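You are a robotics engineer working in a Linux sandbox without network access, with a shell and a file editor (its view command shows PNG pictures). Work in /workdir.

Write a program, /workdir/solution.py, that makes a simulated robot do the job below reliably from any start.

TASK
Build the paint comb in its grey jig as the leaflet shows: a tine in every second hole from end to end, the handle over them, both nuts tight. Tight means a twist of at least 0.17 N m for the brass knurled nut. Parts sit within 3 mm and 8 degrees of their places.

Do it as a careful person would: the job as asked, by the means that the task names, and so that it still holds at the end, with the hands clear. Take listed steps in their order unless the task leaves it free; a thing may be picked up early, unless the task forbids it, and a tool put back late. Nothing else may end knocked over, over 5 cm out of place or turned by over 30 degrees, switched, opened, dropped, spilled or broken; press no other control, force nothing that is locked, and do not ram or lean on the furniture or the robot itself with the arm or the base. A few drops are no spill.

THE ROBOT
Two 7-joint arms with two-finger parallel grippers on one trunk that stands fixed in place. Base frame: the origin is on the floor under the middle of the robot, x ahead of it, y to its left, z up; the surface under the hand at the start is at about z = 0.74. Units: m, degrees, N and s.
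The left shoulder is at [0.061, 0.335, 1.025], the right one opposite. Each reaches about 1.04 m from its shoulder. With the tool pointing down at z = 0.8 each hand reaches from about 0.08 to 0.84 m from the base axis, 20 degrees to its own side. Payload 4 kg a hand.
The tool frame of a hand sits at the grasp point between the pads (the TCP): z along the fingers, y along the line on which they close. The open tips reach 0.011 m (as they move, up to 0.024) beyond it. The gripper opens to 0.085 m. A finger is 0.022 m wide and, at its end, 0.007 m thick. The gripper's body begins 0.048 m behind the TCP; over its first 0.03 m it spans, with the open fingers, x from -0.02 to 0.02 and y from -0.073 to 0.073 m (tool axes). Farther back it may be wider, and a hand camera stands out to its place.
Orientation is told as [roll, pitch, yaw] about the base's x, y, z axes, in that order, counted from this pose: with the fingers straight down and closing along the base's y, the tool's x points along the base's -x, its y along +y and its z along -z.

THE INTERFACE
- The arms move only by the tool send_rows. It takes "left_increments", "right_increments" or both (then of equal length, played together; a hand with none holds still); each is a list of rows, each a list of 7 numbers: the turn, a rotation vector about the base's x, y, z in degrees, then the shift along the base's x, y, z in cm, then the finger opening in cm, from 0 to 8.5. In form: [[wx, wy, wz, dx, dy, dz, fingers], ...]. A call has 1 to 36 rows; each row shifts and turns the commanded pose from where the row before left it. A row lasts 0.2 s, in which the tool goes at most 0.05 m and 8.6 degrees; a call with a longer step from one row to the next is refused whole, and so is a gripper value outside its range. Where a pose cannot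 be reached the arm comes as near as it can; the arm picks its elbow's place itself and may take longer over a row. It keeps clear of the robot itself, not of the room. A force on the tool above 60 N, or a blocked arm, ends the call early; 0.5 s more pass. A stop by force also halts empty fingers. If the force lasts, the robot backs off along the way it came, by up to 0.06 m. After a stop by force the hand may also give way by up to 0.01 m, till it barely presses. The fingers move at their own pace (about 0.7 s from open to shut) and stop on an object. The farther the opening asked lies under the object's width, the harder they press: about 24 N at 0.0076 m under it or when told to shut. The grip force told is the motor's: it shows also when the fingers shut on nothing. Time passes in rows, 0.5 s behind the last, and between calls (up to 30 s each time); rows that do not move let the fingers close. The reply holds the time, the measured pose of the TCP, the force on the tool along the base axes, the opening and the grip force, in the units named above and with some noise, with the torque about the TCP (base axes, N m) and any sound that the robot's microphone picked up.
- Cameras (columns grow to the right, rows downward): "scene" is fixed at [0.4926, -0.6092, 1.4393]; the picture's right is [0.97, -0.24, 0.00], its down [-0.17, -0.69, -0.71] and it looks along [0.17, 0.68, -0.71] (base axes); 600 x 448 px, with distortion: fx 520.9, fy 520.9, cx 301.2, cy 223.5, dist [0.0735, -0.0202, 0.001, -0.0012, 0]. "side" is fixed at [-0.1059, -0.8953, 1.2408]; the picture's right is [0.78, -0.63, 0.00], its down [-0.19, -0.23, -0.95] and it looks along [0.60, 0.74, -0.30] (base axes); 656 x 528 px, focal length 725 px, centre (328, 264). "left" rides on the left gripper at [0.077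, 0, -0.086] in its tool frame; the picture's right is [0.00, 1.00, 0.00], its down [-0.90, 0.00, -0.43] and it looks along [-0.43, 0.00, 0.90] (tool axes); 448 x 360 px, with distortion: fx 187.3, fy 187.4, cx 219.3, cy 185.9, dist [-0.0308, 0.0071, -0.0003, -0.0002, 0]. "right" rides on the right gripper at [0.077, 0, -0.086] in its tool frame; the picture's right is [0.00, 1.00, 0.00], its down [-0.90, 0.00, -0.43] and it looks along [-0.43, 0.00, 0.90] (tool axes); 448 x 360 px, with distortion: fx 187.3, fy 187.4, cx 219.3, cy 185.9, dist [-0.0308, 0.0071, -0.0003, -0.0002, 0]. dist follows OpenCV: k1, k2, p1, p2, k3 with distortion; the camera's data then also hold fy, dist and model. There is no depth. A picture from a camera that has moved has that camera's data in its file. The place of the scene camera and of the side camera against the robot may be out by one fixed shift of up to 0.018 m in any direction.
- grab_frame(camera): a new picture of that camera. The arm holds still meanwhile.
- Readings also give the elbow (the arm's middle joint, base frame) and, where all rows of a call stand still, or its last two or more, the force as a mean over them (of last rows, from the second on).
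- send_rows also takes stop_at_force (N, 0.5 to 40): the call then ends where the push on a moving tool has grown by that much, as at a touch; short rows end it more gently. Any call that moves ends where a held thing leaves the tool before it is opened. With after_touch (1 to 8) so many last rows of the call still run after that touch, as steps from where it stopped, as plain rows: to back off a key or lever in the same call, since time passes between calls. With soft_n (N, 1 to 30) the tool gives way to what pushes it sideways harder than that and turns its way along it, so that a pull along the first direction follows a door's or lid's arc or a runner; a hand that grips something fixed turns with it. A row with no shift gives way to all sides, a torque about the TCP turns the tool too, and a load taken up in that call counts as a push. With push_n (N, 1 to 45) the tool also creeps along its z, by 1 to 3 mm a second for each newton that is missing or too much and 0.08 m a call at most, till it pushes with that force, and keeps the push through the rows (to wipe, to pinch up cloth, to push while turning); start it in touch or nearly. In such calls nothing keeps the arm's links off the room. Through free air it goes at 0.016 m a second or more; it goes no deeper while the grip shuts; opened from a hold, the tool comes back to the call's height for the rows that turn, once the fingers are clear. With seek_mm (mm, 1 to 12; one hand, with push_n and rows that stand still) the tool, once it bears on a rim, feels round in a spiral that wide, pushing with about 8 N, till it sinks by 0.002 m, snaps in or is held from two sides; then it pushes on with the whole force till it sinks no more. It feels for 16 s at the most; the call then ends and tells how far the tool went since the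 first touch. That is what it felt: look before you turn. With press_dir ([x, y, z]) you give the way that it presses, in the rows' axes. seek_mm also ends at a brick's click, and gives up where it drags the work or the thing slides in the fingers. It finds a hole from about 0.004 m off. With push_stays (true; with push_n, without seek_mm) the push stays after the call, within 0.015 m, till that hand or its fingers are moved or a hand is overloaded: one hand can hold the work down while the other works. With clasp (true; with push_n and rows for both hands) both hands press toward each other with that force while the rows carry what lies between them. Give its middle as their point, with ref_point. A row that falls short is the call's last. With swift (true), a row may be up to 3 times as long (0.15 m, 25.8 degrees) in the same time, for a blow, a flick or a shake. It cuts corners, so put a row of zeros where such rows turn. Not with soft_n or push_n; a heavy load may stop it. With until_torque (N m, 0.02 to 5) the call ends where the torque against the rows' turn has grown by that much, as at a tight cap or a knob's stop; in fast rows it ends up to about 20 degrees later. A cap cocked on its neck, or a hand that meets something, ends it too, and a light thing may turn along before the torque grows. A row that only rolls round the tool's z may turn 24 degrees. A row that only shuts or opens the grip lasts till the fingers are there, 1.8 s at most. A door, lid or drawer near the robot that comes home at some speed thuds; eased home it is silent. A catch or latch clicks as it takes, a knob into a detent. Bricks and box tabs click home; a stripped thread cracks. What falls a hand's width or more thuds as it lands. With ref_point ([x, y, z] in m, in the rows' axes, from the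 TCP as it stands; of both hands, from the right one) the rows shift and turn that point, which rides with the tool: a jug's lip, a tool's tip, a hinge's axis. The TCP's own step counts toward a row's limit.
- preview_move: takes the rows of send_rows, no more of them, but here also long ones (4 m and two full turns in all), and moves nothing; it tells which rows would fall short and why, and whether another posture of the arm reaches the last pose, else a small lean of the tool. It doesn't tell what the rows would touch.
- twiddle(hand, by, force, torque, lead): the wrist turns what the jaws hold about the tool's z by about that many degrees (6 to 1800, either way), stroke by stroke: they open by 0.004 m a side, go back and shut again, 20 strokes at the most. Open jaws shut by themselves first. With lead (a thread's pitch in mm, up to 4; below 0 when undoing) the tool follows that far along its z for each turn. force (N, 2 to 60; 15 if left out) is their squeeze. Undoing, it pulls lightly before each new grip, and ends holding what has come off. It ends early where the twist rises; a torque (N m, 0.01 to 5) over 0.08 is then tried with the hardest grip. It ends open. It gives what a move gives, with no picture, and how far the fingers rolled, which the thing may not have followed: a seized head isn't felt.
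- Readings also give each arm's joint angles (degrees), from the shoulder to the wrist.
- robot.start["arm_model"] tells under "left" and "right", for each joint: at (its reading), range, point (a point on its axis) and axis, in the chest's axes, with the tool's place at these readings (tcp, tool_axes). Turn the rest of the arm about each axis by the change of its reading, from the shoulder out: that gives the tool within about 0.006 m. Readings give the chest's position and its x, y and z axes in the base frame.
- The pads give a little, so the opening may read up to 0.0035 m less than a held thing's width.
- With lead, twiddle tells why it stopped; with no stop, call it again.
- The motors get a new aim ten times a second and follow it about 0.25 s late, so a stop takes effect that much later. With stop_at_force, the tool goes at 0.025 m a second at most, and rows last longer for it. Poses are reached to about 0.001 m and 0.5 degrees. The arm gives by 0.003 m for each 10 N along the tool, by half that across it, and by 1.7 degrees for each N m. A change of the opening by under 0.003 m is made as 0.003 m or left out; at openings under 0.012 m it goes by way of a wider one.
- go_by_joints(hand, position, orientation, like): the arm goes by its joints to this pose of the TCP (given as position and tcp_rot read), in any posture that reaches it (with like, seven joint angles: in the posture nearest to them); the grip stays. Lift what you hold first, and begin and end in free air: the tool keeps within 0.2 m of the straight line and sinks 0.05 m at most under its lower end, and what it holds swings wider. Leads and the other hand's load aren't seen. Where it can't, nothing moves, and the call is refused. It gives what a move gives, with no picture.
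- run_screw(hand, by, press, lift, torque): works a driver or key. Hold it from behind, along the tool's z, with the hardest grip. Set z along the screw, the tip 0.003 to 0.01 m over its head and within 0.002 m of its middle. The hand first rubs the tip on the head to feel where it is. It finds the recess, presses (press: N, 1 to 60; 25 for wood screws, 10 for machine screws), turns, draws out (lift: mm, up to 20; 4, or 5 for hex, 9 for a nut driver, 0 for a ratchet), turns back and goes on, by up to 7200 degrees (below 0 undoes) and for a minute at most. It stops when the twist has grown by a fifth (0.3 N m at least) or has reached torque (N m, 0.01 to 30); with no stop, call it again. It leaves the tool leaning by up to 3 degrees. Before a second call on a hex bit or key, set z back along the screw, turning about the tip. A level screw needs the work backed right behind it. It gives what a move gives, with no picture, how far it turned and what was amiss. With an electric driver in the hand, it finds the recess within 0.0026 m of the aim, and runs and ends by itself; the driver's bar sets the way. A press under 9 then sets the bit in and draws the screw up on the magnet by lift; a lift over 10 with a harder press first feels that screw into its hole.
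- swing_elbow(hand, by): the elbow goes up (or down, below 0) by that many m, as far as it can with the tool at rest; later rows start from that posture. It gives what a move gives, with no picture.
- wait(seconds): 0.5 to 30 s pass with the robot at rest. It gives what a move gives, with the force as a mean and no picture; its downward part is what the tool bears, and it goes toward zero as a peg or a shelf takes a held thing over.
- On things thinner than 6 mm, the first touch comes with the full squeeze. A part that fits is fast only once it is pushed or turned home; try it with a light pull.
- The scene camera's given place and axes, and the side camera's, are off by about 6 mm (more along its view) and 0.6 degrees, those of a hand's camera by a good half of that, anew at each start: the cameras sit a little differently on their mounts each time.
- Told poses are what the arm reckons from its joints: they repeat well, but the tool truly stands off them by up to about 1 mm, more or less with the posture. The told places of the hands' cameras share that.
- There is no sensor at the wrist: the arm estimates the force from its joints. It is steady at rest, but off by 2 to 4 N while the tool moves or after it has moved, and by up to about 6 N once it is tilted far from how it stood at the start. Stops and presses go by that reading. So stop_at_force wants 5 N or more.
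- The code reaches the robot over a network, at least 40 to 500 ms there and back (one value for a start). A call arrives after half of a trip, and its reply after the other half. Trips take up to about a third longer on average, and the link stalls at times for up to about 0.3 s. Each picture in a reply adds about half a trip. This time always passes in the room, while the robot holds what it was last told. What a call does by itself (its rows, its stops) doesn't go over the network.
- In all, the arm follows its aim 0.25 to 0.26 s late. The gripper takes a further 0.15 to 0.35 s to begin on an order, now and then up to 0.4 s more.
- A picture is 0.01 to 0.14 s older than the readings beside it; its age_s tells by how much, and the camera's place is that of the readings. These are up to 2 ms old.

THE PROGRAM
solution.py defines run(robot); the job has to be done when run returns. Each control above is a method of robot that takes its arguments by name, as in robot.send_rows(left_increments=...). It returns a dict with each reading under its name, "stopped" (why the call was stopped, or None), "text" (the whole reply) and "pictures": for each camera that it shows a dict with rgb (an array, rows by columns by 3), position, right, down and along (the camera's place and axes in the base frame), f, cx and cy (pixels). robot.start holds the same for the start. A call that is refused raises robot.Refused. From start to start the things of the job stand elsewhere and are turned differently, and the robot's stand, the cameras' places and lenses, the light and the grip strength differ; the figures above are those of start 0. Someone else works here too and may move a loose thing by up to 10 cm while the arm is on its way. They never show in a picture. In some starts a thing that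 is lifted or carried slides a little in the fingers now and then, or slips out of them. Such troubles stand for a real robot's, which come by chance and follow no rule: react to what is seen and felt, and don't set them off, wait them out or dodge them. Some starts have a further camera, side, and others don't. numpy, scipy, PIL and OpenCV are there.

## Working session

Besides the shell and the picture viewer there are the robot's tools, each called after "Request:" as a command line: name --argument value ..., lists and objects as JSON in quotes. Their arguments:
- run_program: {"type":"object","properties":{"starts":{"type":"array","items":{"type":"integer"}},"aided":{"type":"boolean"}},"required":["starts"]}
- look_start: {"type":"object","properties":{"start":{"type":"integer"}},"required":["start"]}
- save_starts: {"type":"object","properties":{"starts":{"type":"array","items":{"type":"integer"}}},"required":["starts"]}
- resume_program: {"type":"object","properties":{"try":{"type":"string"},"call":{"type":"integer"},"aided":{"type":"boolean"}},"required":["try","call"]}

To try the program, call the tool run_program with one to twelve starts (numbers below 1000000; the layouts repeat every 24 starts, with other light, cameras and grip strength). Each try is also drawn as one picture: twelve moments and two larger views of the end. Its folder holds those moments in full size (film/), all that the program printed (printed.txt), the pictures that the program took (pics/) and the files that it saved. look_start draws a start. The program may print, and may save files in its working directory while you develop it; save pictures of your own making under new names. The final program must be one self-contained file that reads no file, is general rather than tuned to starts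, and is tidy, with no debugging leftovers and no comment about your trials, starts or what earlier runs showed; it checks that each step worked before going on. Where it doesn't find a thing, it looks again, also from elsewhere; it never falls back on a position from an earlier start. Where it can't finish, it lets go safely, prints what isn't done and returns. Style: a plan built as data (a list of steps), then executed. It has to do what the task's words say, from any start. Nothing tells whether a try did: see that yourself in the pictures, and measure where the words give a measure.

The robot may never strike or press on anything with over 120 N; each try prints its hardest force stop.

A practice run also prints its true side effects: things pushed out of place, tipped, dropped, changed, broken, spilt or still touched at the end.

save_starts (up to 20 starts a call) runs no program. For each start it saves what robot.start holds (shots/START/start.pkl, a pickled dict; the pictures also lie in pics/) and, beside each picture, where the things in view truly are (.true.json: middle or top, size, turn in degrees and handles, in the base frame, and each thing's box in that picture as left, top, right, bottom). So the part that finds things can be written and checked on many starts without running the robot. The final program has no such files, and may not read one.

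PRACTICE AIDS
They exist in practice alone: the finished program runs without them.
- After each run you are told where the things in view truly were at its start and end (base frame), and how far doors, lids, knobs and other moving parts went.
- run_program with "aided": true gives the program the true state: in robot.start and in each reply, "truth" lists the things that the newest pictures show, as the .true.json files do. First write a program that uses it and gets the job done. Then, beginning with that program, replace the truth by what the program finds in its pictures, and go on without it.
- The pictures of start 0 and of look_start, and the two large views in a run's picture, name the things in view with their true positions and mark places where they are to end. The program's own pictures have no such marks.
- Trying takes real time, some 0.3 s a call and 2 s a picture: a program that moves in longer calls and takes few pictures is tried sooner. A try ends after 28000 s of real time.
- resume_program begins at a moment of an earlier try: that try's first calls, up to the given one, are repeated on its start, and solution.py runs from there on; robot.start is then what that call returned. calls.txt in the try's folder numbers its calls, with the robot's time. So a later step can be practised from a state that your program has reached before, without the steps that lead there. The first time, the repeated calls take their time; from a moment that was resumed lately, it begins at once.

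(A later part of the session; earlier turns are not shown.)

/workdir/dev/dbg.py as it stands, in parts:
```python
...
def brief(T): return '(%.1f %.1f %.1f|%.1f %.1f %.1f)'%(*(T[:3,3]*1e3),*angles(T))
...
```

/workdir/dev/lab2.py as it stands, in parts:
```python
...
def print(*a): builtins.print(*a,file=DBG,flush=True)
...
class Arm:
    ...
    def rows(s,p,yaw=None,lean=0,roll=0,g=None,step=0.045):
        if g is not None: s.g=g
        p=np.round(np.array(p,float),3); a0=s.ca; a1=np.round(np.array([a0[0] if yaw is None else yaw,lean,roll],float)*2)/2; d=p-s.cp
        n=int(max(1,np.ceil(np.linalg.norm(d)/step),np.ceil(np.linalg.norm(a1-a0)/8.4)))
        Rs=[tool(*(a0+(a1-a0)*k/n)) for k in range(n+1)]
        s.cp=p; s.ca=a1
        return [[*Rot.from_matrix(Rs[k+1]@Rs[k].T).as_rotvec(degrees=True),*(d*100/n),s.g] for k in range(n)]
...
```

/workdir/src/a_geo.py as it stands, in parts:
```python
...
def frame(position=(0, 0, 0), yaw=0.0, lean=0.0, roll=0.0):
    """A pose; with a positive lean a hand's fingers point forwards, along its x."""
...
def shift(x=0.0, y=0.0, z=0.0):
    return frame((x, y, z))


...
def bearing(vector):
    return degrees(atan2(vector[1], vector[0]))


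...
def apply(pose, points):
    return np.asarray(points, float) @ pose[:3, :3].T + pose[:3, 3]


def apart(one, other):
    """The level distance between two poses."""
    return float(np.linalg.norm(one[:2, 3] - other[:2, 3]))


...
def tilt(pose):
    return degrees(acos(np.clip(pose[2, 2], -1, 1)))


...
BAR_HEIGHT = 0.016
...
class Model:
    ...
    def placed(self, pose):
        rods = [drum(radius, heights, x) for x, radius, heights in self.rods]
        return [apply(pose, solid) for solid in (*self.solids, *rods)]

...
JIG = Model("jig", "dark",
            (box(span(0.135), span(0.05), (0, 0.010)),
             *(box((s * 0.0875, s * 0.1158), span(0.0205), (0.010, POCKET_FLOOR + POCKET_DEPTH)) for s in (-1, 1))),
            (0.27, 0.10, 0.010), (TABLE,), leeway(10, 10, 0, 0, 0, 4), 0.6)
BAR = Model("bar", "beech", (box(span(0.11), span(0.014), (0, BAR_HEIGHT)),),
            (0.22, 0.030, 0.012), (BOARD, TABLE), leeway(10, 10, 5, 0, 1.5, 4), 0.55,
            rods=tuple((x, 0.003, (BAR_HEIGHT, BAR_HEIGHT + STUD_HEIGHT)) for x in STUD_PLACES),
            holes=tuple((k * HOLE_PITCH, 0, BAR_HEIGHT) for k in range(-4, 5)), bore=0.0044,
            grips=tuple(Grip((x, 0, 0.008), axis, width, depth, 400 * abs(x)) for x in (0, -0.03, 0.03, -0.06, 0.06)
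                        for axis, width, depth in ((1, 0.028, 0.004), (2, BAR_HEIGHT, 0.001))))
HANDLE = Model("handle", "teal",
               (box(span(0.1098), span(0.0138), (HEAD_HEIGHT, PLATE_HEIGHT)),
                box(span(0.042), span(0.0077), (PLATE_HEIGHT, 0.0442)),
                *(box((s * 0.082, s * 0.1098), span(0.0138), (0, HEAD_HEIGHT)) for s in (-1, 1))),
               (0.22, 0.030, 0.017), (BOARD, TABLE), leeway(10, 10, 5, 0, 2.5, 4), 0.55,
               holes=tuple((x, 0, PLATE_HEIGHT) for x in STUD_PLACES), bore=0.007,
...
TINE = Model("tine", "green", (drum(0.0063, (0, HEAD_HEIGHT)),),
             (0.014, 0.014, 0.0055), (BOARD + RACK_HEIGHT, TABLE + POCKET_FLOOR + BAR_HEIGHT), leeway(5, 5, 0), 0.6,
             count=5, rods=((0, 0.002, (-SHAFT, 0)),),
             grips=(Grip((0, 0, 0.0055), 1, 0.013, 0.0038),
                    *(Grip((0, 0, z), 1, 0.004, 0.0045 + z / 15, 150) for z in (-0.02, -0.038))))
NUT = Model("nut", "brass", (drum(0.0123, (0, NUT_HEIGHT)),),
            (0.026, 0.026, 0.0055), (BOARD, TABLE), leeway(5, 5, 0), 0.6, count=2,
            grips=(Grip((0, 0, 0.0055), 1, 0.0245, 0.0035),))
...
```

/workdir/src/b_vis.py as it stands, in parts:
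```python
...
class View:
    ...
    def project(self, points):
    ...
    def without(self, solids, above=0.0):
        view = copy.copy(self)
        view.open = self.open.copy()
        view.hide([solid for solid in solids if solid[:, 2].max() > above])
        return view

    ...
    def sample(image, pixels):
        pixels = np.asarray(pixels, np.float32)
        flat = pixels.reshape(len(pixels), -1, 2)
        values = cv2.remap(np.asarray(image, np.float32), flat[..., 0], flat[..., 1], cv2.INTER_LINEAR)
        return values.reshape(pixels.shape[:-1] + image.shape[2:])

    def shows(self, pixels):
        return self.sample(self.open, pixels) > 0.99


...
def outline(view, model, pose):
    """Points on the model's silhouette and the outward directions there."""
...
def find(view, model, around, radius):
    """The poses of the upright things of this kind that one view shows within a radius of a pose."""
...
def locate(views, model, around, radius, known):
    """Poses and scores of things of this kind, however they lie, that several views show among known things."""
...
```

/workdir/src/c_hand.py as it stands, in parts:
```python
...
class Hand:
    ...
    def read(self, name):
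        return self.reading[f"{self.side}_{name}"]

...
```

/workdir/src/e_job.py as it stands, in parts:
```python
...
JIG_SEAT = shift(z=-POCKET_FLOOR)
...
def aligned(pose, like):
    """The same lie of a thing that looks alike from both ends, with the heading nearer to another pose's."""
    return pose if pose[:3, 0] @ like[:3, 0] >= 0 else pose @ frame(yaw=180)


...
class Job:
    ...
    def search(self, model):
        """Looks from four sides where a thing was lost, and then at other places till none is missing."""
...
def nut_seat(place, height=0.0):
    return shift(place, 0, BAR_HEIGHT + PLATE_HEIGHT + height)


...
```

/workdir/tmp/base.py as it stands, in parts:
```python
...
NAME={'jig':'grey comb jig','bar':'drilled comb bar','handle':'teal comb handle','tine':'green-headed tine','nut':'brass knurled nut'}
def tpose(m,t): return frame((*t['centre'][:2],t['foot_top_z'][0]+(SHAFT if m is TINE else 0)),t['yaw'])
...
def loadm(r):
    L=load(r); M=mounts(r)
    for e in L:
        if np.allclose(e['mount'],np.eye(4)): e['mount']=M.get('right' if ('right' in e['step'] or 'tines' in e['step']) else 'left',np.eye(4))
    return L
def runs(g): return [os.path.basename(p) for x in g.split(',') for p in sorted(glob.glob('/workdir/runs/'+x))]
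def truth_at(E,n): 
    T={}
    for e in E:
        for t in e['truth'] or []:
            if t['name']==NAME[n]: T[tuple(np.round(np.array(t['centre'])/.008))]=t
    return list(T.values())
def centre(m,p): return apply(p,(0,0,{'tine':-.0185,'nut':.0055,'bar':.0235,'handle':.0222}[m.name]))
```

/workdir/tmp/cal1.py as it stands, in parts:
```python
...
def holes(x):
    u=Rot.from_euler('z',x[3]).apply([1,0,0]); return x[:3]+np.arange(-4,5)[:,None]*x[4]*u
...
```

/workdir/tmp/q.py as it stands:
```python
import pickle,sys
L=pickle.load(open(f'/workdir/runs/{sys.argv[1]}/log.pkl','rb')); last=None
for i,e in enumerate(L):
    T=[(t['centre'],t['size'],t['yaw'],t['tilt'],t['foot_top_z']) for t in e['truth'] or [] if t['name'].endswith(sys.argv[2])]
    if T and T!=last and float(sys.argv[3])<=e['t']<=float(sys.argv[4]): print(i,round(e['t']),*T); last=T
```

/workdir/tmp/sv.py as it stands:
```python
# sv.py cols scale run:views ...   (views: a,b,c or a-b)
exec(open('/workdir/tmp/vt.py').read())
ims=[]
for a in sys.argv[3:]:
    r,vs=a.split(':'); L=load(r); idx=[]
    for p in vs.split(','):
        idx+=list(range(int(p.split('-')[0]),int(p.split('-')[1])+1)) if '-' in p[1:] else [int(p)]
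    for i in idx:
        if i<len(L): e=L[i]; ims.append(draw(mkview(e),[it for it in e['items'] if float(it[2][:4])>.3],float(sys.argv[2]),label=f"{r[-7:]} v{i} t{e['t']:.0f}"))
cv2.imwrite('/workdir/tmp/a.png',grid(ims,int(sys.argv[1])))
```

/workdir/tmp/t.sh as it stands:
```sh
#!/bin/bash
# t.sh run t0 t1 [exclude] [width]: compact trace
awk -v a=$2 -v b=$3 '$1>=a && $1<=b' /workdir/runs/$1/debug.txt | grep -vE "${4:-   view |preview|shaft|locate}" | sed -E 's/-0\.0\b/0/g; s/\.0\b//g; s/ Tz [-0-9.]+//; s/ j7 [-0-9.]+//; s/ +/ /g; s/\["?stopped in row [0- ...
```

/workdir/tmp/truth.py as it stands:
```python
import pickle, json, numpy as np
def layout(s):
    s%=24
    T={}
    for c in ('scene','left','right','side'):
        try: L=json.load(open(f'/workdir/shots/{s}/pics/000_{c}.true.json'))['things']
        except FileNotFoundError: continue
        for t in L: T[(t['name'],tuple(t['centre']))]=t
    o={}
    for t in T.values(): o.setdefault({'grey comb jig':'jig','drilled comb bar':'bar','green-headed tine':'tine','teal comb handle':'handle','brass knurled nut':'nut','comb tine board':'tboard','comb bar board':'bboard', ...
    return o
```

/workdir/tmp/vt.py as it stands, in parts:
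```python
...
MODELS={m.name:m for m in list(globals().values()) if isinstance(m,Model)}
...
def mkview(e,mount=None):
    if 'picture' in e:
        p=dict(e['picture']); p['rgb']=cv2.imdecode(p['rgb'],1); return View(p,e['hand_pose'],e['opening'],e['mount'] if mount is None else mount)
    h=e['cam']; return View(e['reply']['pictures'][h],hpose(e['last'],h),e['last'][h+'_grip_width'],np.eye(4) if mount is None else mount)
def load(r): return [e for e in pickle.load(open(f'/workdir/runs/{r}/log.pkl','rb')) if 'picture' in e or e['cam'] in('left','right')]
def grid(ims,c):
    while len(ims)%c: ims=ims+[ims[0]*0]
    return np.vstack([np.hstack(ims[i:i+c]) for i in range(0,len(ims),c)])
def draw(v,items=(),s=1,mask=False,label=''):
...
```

```bash
cd /workdir && tmp/t.sh 022_start18 525 680 'preview|shaft|locate|  [lr] |sighted|stock|TRUE|plan|aim' | grep -B1 'work\|sits' | grep -v '^--' | head -24; cat > tmp/w1.py <<'EOF'
exec(open('/workdir/tmp/mock.py').read())
L=loadm('022_start18'); W=frame((.678,.05,.792),-90); ims=[]
for i in (114,115,116,118):
    v=mkview(L[i]); ims.append(draw(v,[(JIG,W@JIG_SEAT),(HANDLE,W@shift(z=BAR_HEIGHT))],1))
for i in (114,115,116,118):
    v=mkview(L[i]); ims.append((np.dstack([v.tints['teal'],v.tints['green'],v.tints['dark']])*255).astype(np.uint8))
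cv2.imwrite('tmp/a.png',grid(ims,4)); print([(t['name'][-6:],t['centre'],t['yaw'],t['tilt']) for t in L[116]['truth'] if 'tine' not in t['name']])
EOF
python tmp/w1.py
```

```text
 536.3 #303 held handle (0.4 1 1.1|0.1 -0.3 0) 1 abs (0.8 1 -46.8|0.1 -0.4 0)
 536.3 #303 work (678 49.7 792|-90 0 0) 0.89 0.78 (-0.9 -0.9 0|-0.3 0 0)
 554.2 #315 view 95
 554.2 #315 work (677.7 50.2 792|-89.7 0 0) 0.98 0 (-0.5 -0.3 0|0.3 0 0)
 564.2 #319 view 97
 564.2 #319 sits handle (0.9 1.1 0.5|0.1 0.1 0) 0.98
 616.7 #347 held nut (0 0.2 -0.8|0 0 0) 0.85 abs (6.1 0.2 -28.1|0 15.3 0)
 616.7 #347 work (684.1 50.2 792|-89.6 0 0) 0.81 0 (-0.5 6.1 0|0.4 0 0)
 659.6 #369 held nut (0 0.2 0.6|0 0 0) 1 abs (0 0.2 -25.9|0 -0.1 0)
 659.6 #369 work (679.2 48.4 792|-89.9 0 0) 0.41 0.75 (1.3 1.2 0|0.1 0 0)
 679.2 #379 view 114
 679.2 #379 work (681 47.2 792|-90 0 0) 0.4 0 (1.2 1.8 0|-0.1 0 0)
[('mb jig', [0.678, 0.05, 0.77], -90.0, 0), ('mb bar', [0.677, 0.046, 0.82], -91.0, 2), ('handle', [0.676, 0.05, 0.853], 88.0, 10), ('ed nut', [0.621, -0.272, 0.754], -91.0, 0), ('ed nut', [0.678, 0.141, 0.839], 60.0, 170), ('eaflet', [0.946, 0.005, 0.873], -91.0, 0), (' board', [0.661, 0.375, 0.744], -96.0, 0)]
```

View /workdir/tmp/a.png

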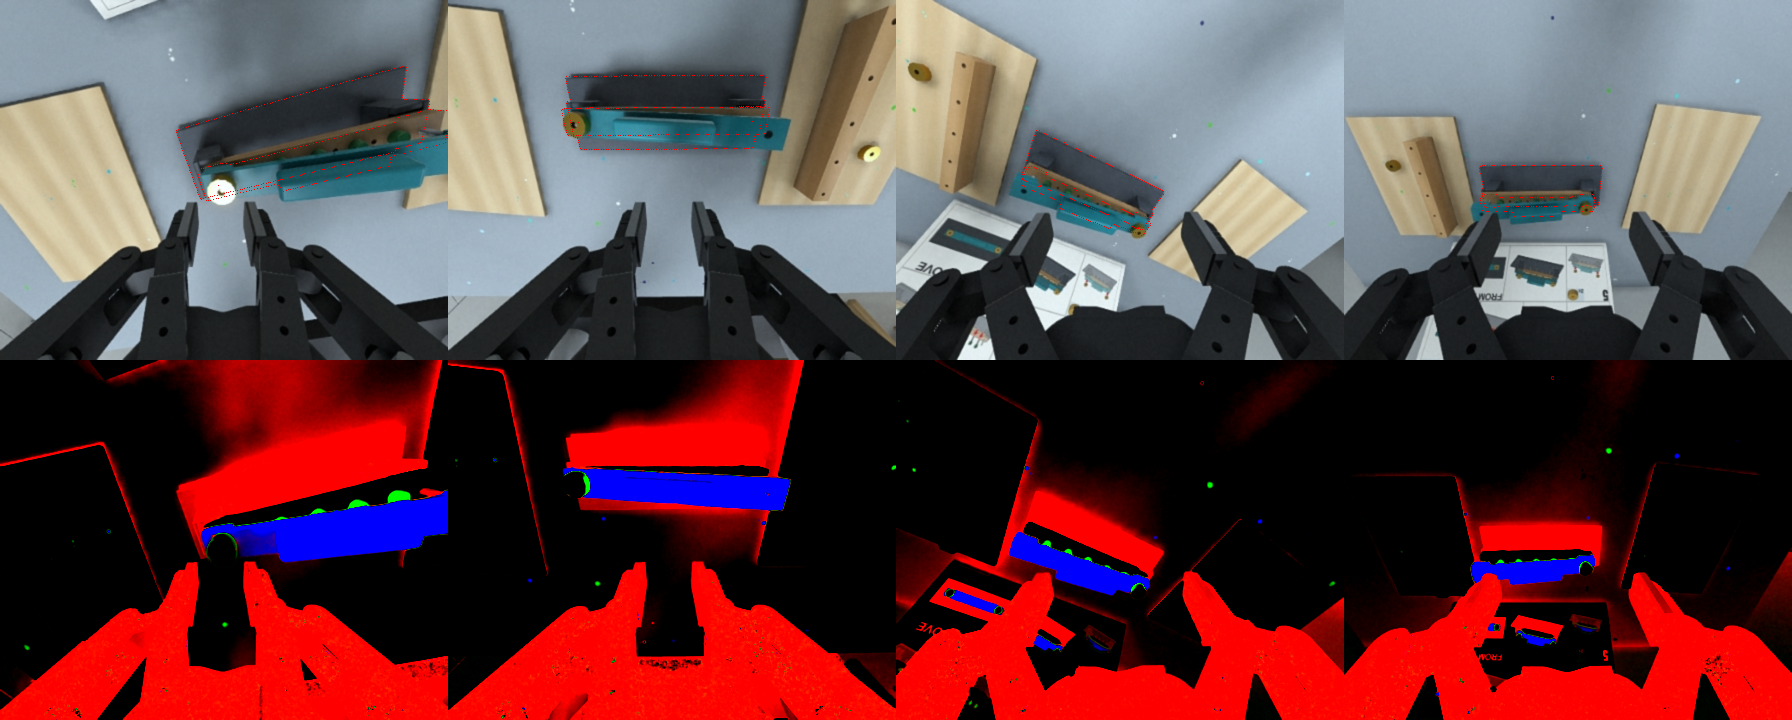

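```bash
cd /workdir && python tmp/q.py 022_start18 handle 560 680; tmp/t.sh 022_start18 611 661 | head -40
```

```text
97 564 ([0.68, 0.049, 0.83], [0.22, 0.028, 0.045], 90.0, 0, [0.808, 0.853])
114 679 ([0.676, 0.05, 0.853], [0.22, 0.028, 0.045], 88.0, 10, [0.811, 0.895])
 611.6 #344 r 1 (716.5 -219.7 776.9|-90.5 -15.3 0) e[0.5 0.3 -0.1 -0.5 -0.3 0] F [0 -0 1] w 0.0248 36.9 
 612.9 #345 r 3 (716.1 -219.7 812.6|-90.5 -15.3 0) e[0.1 0.3 0.6 -0.5 -0.3 0] F [-2 0 -2] w 0.0248 37.3 
 616.7 #346 r 16 (677.7 143.1 881.3|-135.2 -15.5 -0.1) e[0.7 0.1 0.3 -0.2 0 -0.1] F [-1 0 -0] w 0.0248 37.4 
 616.7 #347 held nut (0 0.2 -0.8|0 0 0) 0.85 abs (6.1 0.2 -28.1|0 15.3 0)
 616.7 #347 work (684.1 50.2 792|-89.6 0 0) 0.81 0 (-0.5 6.1 0|0.4 0 0)
 618.3 #348 r 3 (677.8 143.4 873.7|-135.2 -15.5 -0.1) e[0.8 0.4 -0.3 -0.2 0 -0.1] F [-0 0 -0] w 0.0248 37 
 619.5 #349 r 3 (676.8 143.1 873.9|-135.2 -15.5 -0.1) e[-0.2 0.1 -0.1 -0.2 0 -0.1] F [-0 1 -0] w 0.0248 37.2 
 619.5 #349 aim nut 0 off (-0.3 -0.4 13|-0.2 -0.2 -0.1)
 621.2 #350 r 5 (676.4 143.6 864.1|-135.2 -15.5 -0.1) e[-0.6 0.6 9.1 -0.2 0 -0.1] F [-0 0 0] w 0.04 0 8 
 621.2 #350 DROP nut row 2 (677.5 144.8 836.2|-135.2 -0.2 -0.1)
 621.2 #350 SETBACK set the first nut on its stud the nut slipped out of the fingers
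 626.1 #351 r 21 (409.9 -481.1 1020.7|164.2 -0.1 0.2) e[-0.1 -1.1 0.7 -0.3 -0.1 0.2] F [-1 -0 0] w 0.04 0.1 
 630.4 #352 l 18 (612.3 109.3 889.7|27.8 0.2 0.1) e[1.3 -0.7 -0.3 -0.2 0.2 0.1] F [0 -0 1] w 0.0852 0.1 
 633.9 #354 l 13 (710.1 80.3 890.3|118 0.1 0.1) e[1.1 0.3 0.3 0 0.1 0.1] F [-0 0 1] w 0.0852 0.1 
 637.4 #356 l 13 (741 180.9 890|-152 0.1 0.1) e[1 -0.1 0 0 0.1 0.1] F [-0 0 0] w 0.0852 0.1 
 641 #358 l 13 (643.3 211.3 890.7|-62.2 0.2 0) e[1.3 0.3 0.7 -0.2 0.2 0] F [0 0 0] w 0.0852 0 
 641 #359 stock nut [(640.9 238.2 740|0 0 0), (621.7 -273.1 749|0 0 0)] 
 641 #359 TRUE nut err [-0. 0. 0.] tilt 180 0 w (-188.5 -37.1 -46.5|90 0 0)
 641 #359 plan nut (640.9 238.2 740|0 0 0) 2.3 (left, (640.9 238.2 766.4|165 0 0), (0, 0, 0.0055))
 648.6 #360 l 21 (641.5 237.5 870.6|165.1 0.1 0.2) e[0.5 -0.5 0.6 0.1 0.1 0.2] F [0 0 0] w 0.038 0 
 648.6 #361 sighted nut (640 238.6 740|165 0 0) 0.79 off (0.9 -0.1 0|0 0 0)
 650.4 #362 l 4 (640.5 238.3 801.3|165.1 0.1 0.2) e[0.5 -0.7 0.3 0.1 0.1 0.2] F [0 -0 -0] w 0.038 0.1 
 653 #363 l 9 (640.5 239.7 771.4|165.1 0.1 0.2) e[0.5 0.7 5.4 0.1 0.1 0.2] F [-0 -0 0] w 0.038 0 6 STOP
 654.1 #364 l 2 (640.7 238.2 766|165.1 0.1 0.2) e[0.7 -0.8 0 0.1 0.1 0.2] F [-0 -0 3] w 0.038 0.2 6 
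 654.1 #365 sighted nut (640.5 237.9 740|165 0 0) 0.87 off (-0.6 0.5 0|0 0 0)
 655.8 #366 l 1 (640.6 238.1 766.5|165.1 0.1 0.2) e[0.6 -0.9 0.5 0.1 0.1 0.2] F [0 0 2] w 0.024 34.1 
 657.1 #367 l 3 (640.5 238.2 800.7|165.1 0.1 0.2) e[0.5 -0.8 -0.3 0.1 0.1 0.2] F [0 0 -0] w 0.024 33.9 
 659.6 #368 l 9 (678.7 142.7 880|165.1 0.1 0.2) e[0.7 -1.3 0 0.1 0.1 0.2] F [0 0 0] w 0.024 33.6 
 659.6 #369 held nut (0 0.2 0.6|0 0 0) 1 abs (0 0.2 -25.9|0 -0.1 0)
 659.6 #369 work (679.2 48.4 792|-89.9 0 0) 0.41 0.75 (1.3 1.2 0|0.1 0 0)
```

```bash
cd /workdir && grep "  view " runs/022_start18/debug.txt | awk '$1>560 && $1<662 {printf "%s:%s ",$1,$4}'; python tmp/sv.py 5 0.8 022_start18:98,99,100,102,104,105,106,107,108,109,110,111,112,113
```

```text
564.2:97 572.3:98 577.8:99 583.8:100 587.3:101 590.8:102 594.3:103 603.4:104 608.8:105 616.7:106 630.4:107 633.9:108 637.4:109 641.0:110 648.6:111 654.1:112 659.6:113 
```

View /workdir/tmp/a.png

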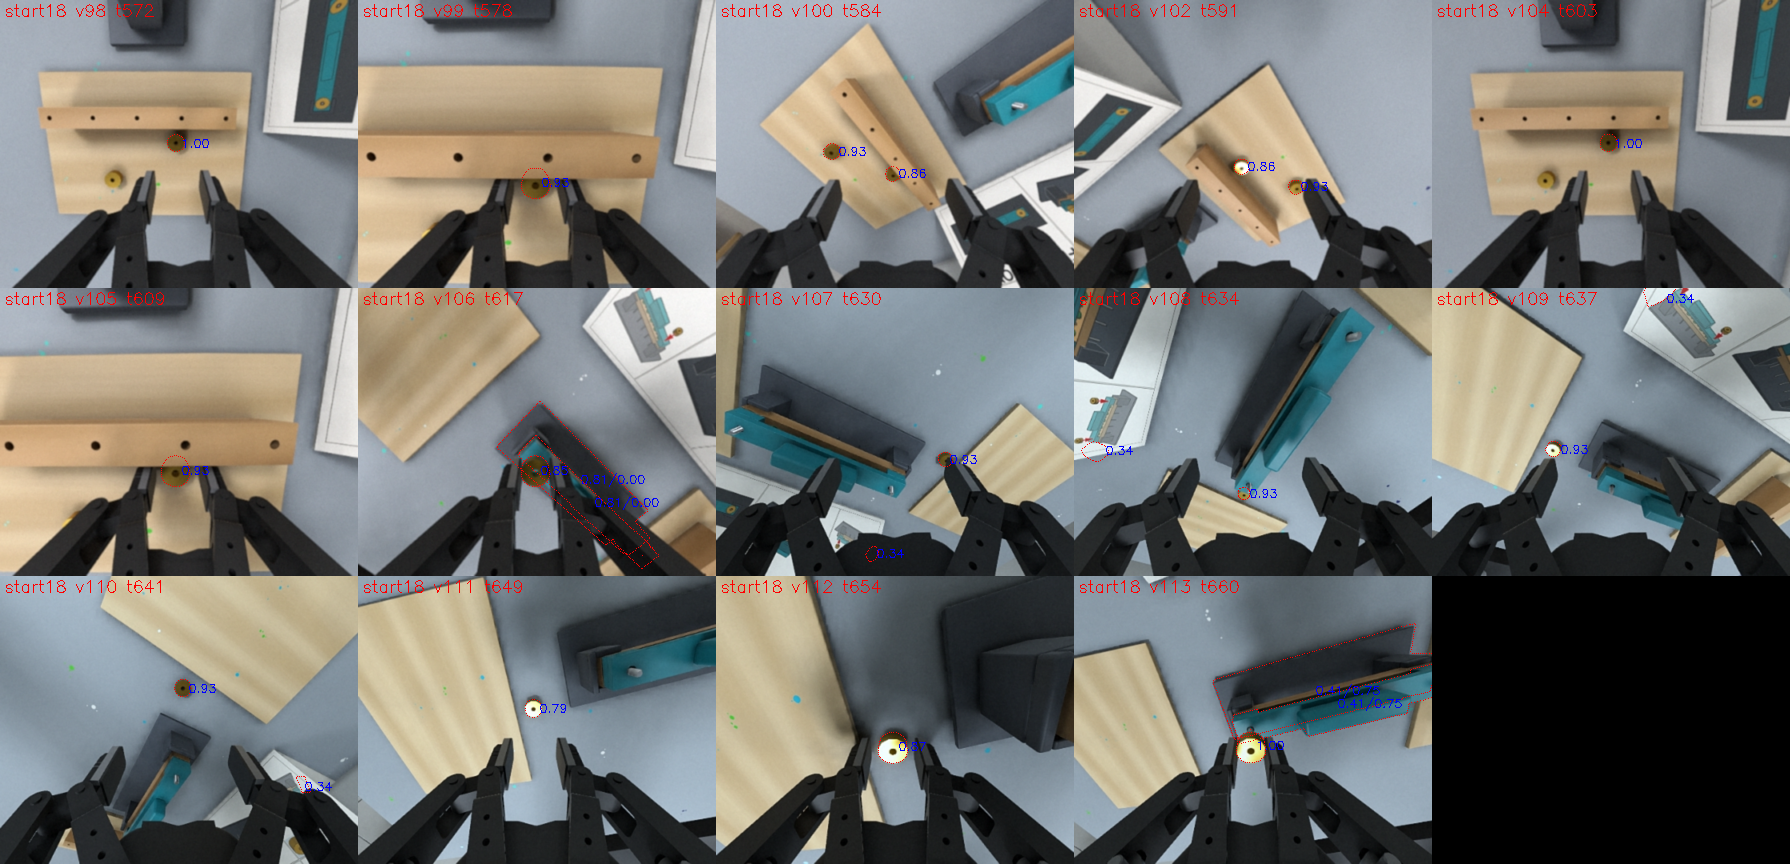

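```bash
cd /workdir && cat > tmp/w1.py <<'EOF'
exec(open('/workdir/tmp/mock.py').read())
L=loadm('022_start18'); W=frame((.678,.05,.792),-90); ims=[]
for i in (110,111,112,113):
    v=mkview(L[i]); ims.append(draw(v,[(HANDLE,W@shift(z=BAR_HEIGHT))],1.6,label=str(i)))
cv2.imwrite('tmp/a.png',grid(ims,2))
EOF
python tmp/w1.py; sed -n '358,372p' runs/022_start18/calls.txt | cut -c1-200; grep -h "heard" runs/022_start18/debug.txt | awk '$1>600 && $1<700' | cut -c1-300
```

```text
358 641.0 s send_rows
359 641.1 s grab_frame
360 648.6 s send_rows
361 648.8 s grab_frame
362 650.4 s send_rows
363 653.0 s send_rows
364 654.1 s send_rows
365 654.3 s grab_frame
366 655.8 s send_rows
367 657.1 s send_rows
368 659.6 s send_rows
369 659.7 s grab_frame
370 661.3 s send_rows
371 662.5 s send_rows
372 664.9 s send_rows
```

View /workdir/tmp/a.png

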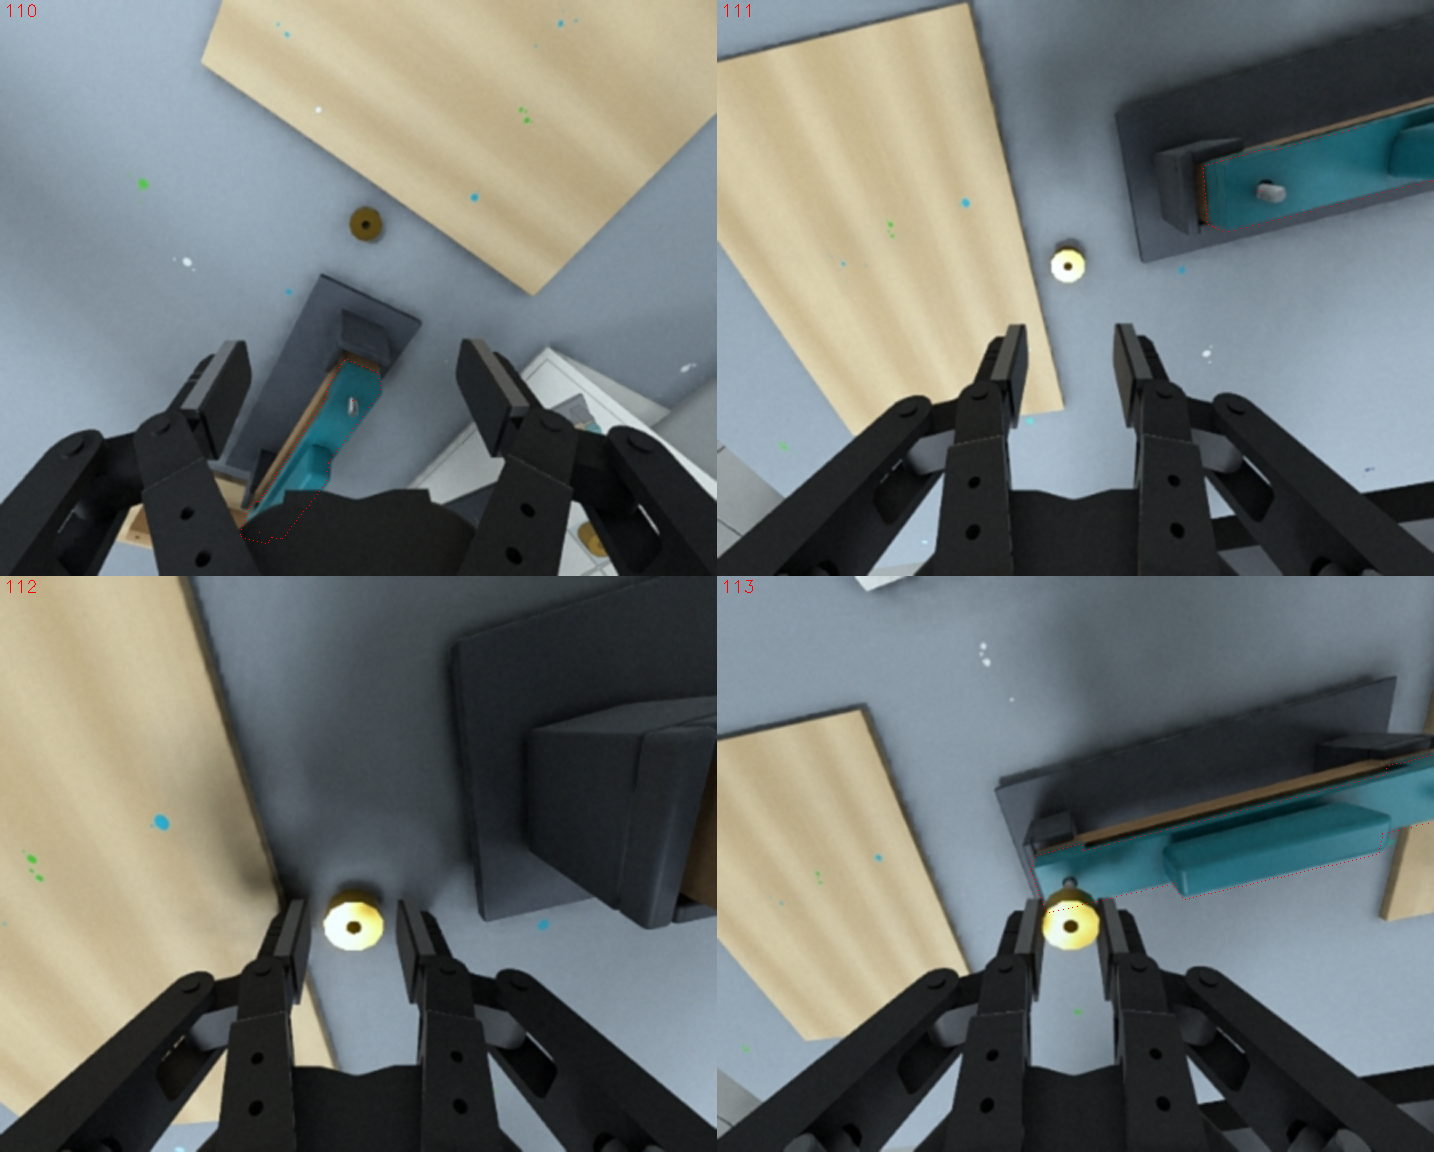

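```bash
cd /workdir && cat > tmp/sets.py <<'EOF'
# survey sets from logs, with the known things rebuilt from the truth
exec(open('/workdir/tmp/base.py').read())
def latest(L,i,n):
    for e in L[i::-1]:
        T=[t for t in e['truth'] or [] if t['name']==NAME[n]]
        if T: return T
    return []
def surveys(r,names):
    L=loadm(r); last=None; out=[]
    for l in open(f'/workdir/runs/{r}/debug.txt'):
        m=re.search(r'   view (\d+)',l)
        if m: last=int(m.group(1))
        m=re.search(r' locate (\w+)',l)
        if m and m.group(1) in names:
            E=L[last-3:last+1]; model=MODELS[m.group(1)]; known=[]
            for n,mm in(('jig',JIG),('bar',BAR),('handle',HANDLE)):
                for t in latest(L,last,n)[:1]:
                    if t['tilt']<4 and mm is not model: known.append((mm,tpose(mm,t)))
            T=truth_at(E,model.name)
            hole=re.search(r'hole (\d)',E[0]['step']); J=latest(L,last,'jig')
            if model is TINE and hole and J:
                W=aligned(frame((*J[0]['centre'][:2],.792),J[0]['yaw']),frame(yaw=bearing(np.array(J[0]['centre'])-(.061,.335,1))))
                known+=[(TINE,W@shift(*BAR.holes[k-1])) for k in range(1,int(hole.group(1)),2)]
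            if model is NUT and 'second' in E[0]['step'] and J:
                W=aligned(frame((*J[0]['centre'][:2],.792),J[0]['yaw']),frame(yaw=bearing(np.array(J[0]['centre'])-(.061,.335,1))))
                known.append((NUT,W@nut_seat(-.094,.006)))
            around=frame(np.mean([e['hand_pose'][:3,3] for e in E],0))
            out.append(dict(r=r,i=last-3,t=round(E[0]['t']),E=E,model=model.name,known=[(k.name,p) for k,p in known],around=around,T=T))
    return out
def thin(S):
    "drops repeats of the same survey"
    out=[]
    for s in S:
        if sum(apart(s['around'],o['around'])<.03 and len(s['T'])==len(o['T']) and s['E'][0]['step']==o['E'][0]['step'] for o in out)<2: out.append(s)
    return out
EOF
cat > tmp/cv.py <<'EOF'
import sys; A=sys.argv[:]
exec(open('/workdir/tmp/sets.py').read())
def coverage(views,model,pose):
    I,O=[],[]
    for view in views:
        points,directions=outline(view,model,pose); pixels=view.project(apply(pose,points)); c=view.project(apply(pose,model.middle))
        inner=np.vstack([c+(pixels-c)*k for k in(.35,.55,.75)]); outer=c+(pixels-c)*1.3+1.5*directions
        I+=list(view.sample(view.tints[model.tint],inner)[view.shows(inner)]); O+=list(view.sample(view.tints[model.tint],outer)[view.shows(outer)])
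    return (np.mean(I) if I else 0),(np.mean(O) if O else 0),len(I)
def one(s):
    V=[mkview(e) for e in s['E']]; m=MODELS[s['model']]; known=[(MODELS[k],p) for k,p in s['known']]; rows=[]
    solids=[x for o,p in known for x in o.placed(p)]; alike=[x for o,p in known if o.tint==m.tint for x in o.placed(p)[:1]]
    fits=locate(V,m,s['around'],.22,known); hit=set()
    for p,q in fits:
        d=[np.linalg.norm(centre(m,p)-t['centre']) for t in s['T']] or [1]; k=int(np.argmin(d)); ok=d[k]<.012
        if ok: hit.add(k)
        C=[v.without(alike).without(solids,above=apply(p,m.middle)[2]+.015) for v in V]
        rows.append((s['r'],s['i'],m.name,ok,q,*coverage(C,m,p),apart(p,s['around']),brief(p),s['T'][k]['tilt'] if ok else -1,tilt(p),d[k]))
    for k,t in enumerate(s['T']):
        c=frame(t['centre'])
        if k not in hit and apart(c,s['around'])<.13 and all(apart(c,p)>.006 or o is not m for o,p in known): rows.append((s['r'],s['i'],m.name,None,0,0,0,0,apart(c,s['around']),str(t['centre']),t['tilt'],0,0))
    return rows
S=[s for r in runs(A[1]) for s in thin(surveys(r,A[2].split(',')))]; print(len(S))
R=sum(Pool(2).map(one,S),[]); pickle.dump(R,open('/workdir/tmp/cv.pkl','wb'))
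EOF
time python tmp/cv.py '021_*,022_*' tine,nut && cat > tmp/cv2.py <<'EOF'
import pickle,numpy as np
R=pickle.load(open('/workdir/tmp/cv.pkl','rb'))
f=lambda r:f"{r[0][2:].replace('_start','/')} v{r[1]} q{r[4]:.2f} in{r[5]:.2f} out{r[6]:.2f} n{r[7]} d{r[8]:.2f} {r[9][:r[9].find('|')]} tilt{r[10]}/{r[11]:.0f}"
for m in('tine','nut'):
    T=[r for r in R if r[2]==m and r[3]]; F=[r for r in R if r[2]==m and r[3]==False]; M=[r for r in R if r[2]==m and r[3] is None]
    print(m,len(T),len(F),len(M)); 
    for n,X in(('true',T),('false',F)): print(n,'q',np.percentile([r[4] for r in X],[0,2,10,50,90,98,100]).round(2),'cov',np.percentile([r[5]-r[6] for r in X],[0,2,10,50,90,98,100]).round(2))
    print('weak true'); [print(' ',f(r)) for r in sorted([r for r in T if r[8]<.14],key=lambda r:r[4]+r[5]-r[6])[:7]]
    print('strong false'); [print(' ',f(r)) for r in sorted(F,key=lambda r:-(r[4]+r[5]-r[6]))[:9]]
    print('missed'); [print(' ',f(r)) for r in M[:12]]
EOF
python tmp/cv2.py
```

```text
136
tine 182 190 5
true q [0.06 0.26 0.49 0.94 1.   1.   1.  ] cov [0.24 0.54 0.91 0.98 1.   1.   1.  ]
false q [0.   0.   0.   0.22 0.51 0.75 0.93] cov [-0.02  0.    0.03  0.19  0.41  0.9   0.99]
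weak true
  2/18 v21 q0.19 in0.34 out0.05 n210 d0.10 (572.4 -164.1 760.9 tilt0/157
  2/18 v21 q0.27 in0.28 out0.04 n251 d0.10 (767.4 -198.5 766.9 tilt0/154
  2/18 v21 q0.32 in0.31 out0.05 n234 d0.10 (770.4 -199.8 764.5 tilt0/154
  2/21 v185 q0.06 in0.89 out0.00 n2 d0.14 (631.4 151.6 808.0 tilt0/0
  2/2 v76 q0.71 in0.63 out0.12 n330 d0.02 (675.8 217.3 837.9 tilt24/25
  2/21 v109 q0.45 in0.84 out0.00 n144 d0.10 (628.9 116.9 808.0 tilt0/0
  2/21 v101 q0.46 in0.85 out0.00 n144 d0.10 (628.8 117.1 808.0 tilt0/0
strong false
  2/5 v42 q0.93 in0.99 out0.00 n259 d0.08 (605.1 14.9 753.0 tilt-1/94
  2/2 v35 q0.74 in0.94 out0.00 n216 d0.18 (556.1 73.1 750.7 tilt-1/135
  2/5 v96 q0.66 in0.87 out0.00 n70 d0.28 (839.9 322.3 748.7 tilt-1/110
  2/2 v76 q0.67 in0.80 out0.00 n60 d0.20 (668.9 2.0 867.6 tilt-1/67
  2/21 v189 q0.50 in0.92 out0.01 n294 d0.02 (727.6 183.9 750.6 tilt-1/133
  2/21 v193 q0.51 in0.91 out0.01 n294 d0.09 (724.9 185.3 750.1 tilt-1/127
  2/21 v181 q0.47 in0.93 out0.00 n294 d0.02 (726.9 184.0 750.8 tilt-1/137
  2/2 v21 q0.56 in0.86 out0.03 n228 d0.12 (640.1 94.0 757.2 tilt-1/105
  2/2 v92 q0.48 in0.90 out0.00 n27 d0.22 (591.2 -108.4 813.0 tilt-1/0
missed
  2/2 v21 q0.00 in0.00 out0.00 n0 d0.12 [0.622, 0.093, 0.751 tilt71/0
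  2/21 v181 q0.00 in0.00 out0.00 n0 d0.04 [0.743, 0.193, 0.745 tilt84/0
  2/21 v189 q0.00 in0.00 out0.00 n0 d0.04 [0.743, 0.193, 0.745 tilt84/0
  2/21 v193 q0.00 in0.00 out0.00 n0 d0.09 [0.743, 0.193, 0.745 tilt84/0
  2/5 v42 q0.00 in0.00 out0.00 n0 d0.10 [0.602, -0.013, 0.753 tilt94/0
nut 45 58 0
true q [0.32 0.46 0.62 0.94 1.   1.   1.  ] cov [0.61 0.63 0.88 0.98 0.99 1.   1.  ]
false q [0.   0.   0.08 0.22 0.37 0.87 1.  ] cov [-0.23 -0.11  0.06  0.21  0.43  0.89  0.99]
weak true
  2/18 v141 q0.32 in0.69 out0.08 n312 d0.13 (680.9 141.1 825.1 tilt170/0
  2/9 v136 q0.59 in0.65 out0.00 n256 d0.09 (635.1 -49.3 749.0 tilt180/0
  2/18 v100 q0.67 in0.63 out0.00 n288 d0.01 (716.0 -217.5 749.0 tilt0/0
  2/18 v141 q0.48 in0.90 out0.00 n280 d0.12 (678.0 139.8 832.8 tilt170/9
  2/18 v196 q0.51 in0.91 out0.00 n268 d0.12 (678.3 139.9 833.1 tilt170/8
  2/18 v137 q0.54 in0.93 out0.00 n288 d0.13 (677.5 139.6 833.1 tilt170/13
  2/18 v133 q0.75 in0.88 out0.00 n336 d0.00 (677.8 140.5 832.9 tilt170/0
strong false
  2/18 v230 q1.00 in0.99 out0.00 n288 d0.00 (401.0 119.2 740.0 tilt-1/0
  2/18 v230 q0.93 in0.96 out0.00 n249 d0.10 (398.8 20.5 740.0 tilt-1/0
  2/18 v107 q0.38 in0.61 out0.16 n208 d0.21 (882.2 208.5 806.8 tilt-1/90
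  2/18 v133 q0.30 in0.55 out0.13 n197 d0.22 (884.0 210.0 802.2 tilt-1/79
  2/18 v107 q0.32 in0.64 out0.24 n105 d0.23 (899.9 176.9 807.6 tilt-1/0
  2/9 v170 q0.24 in0.64 out0.17 n264 d0.16 (816.5 116.9 865.8 tilt-1/73
  2/18 v133 q0.40 in0.49 out0.19 n225 d0.21 (879.4 203.7 796.8 tilt-1/83
  2/9 v170 q0.34 in0.43 out0.09 n305 d0.21 (875.2 40.0 786.0 tilt-1/92
  1/0 v1 q0.36 in0.57 out0.27 n131 d0.19 (763.3 -71.7 858.4 tilt-1/26
missed
real	2m1.835s
user	3m44.127s
sys	0m11.587s
```

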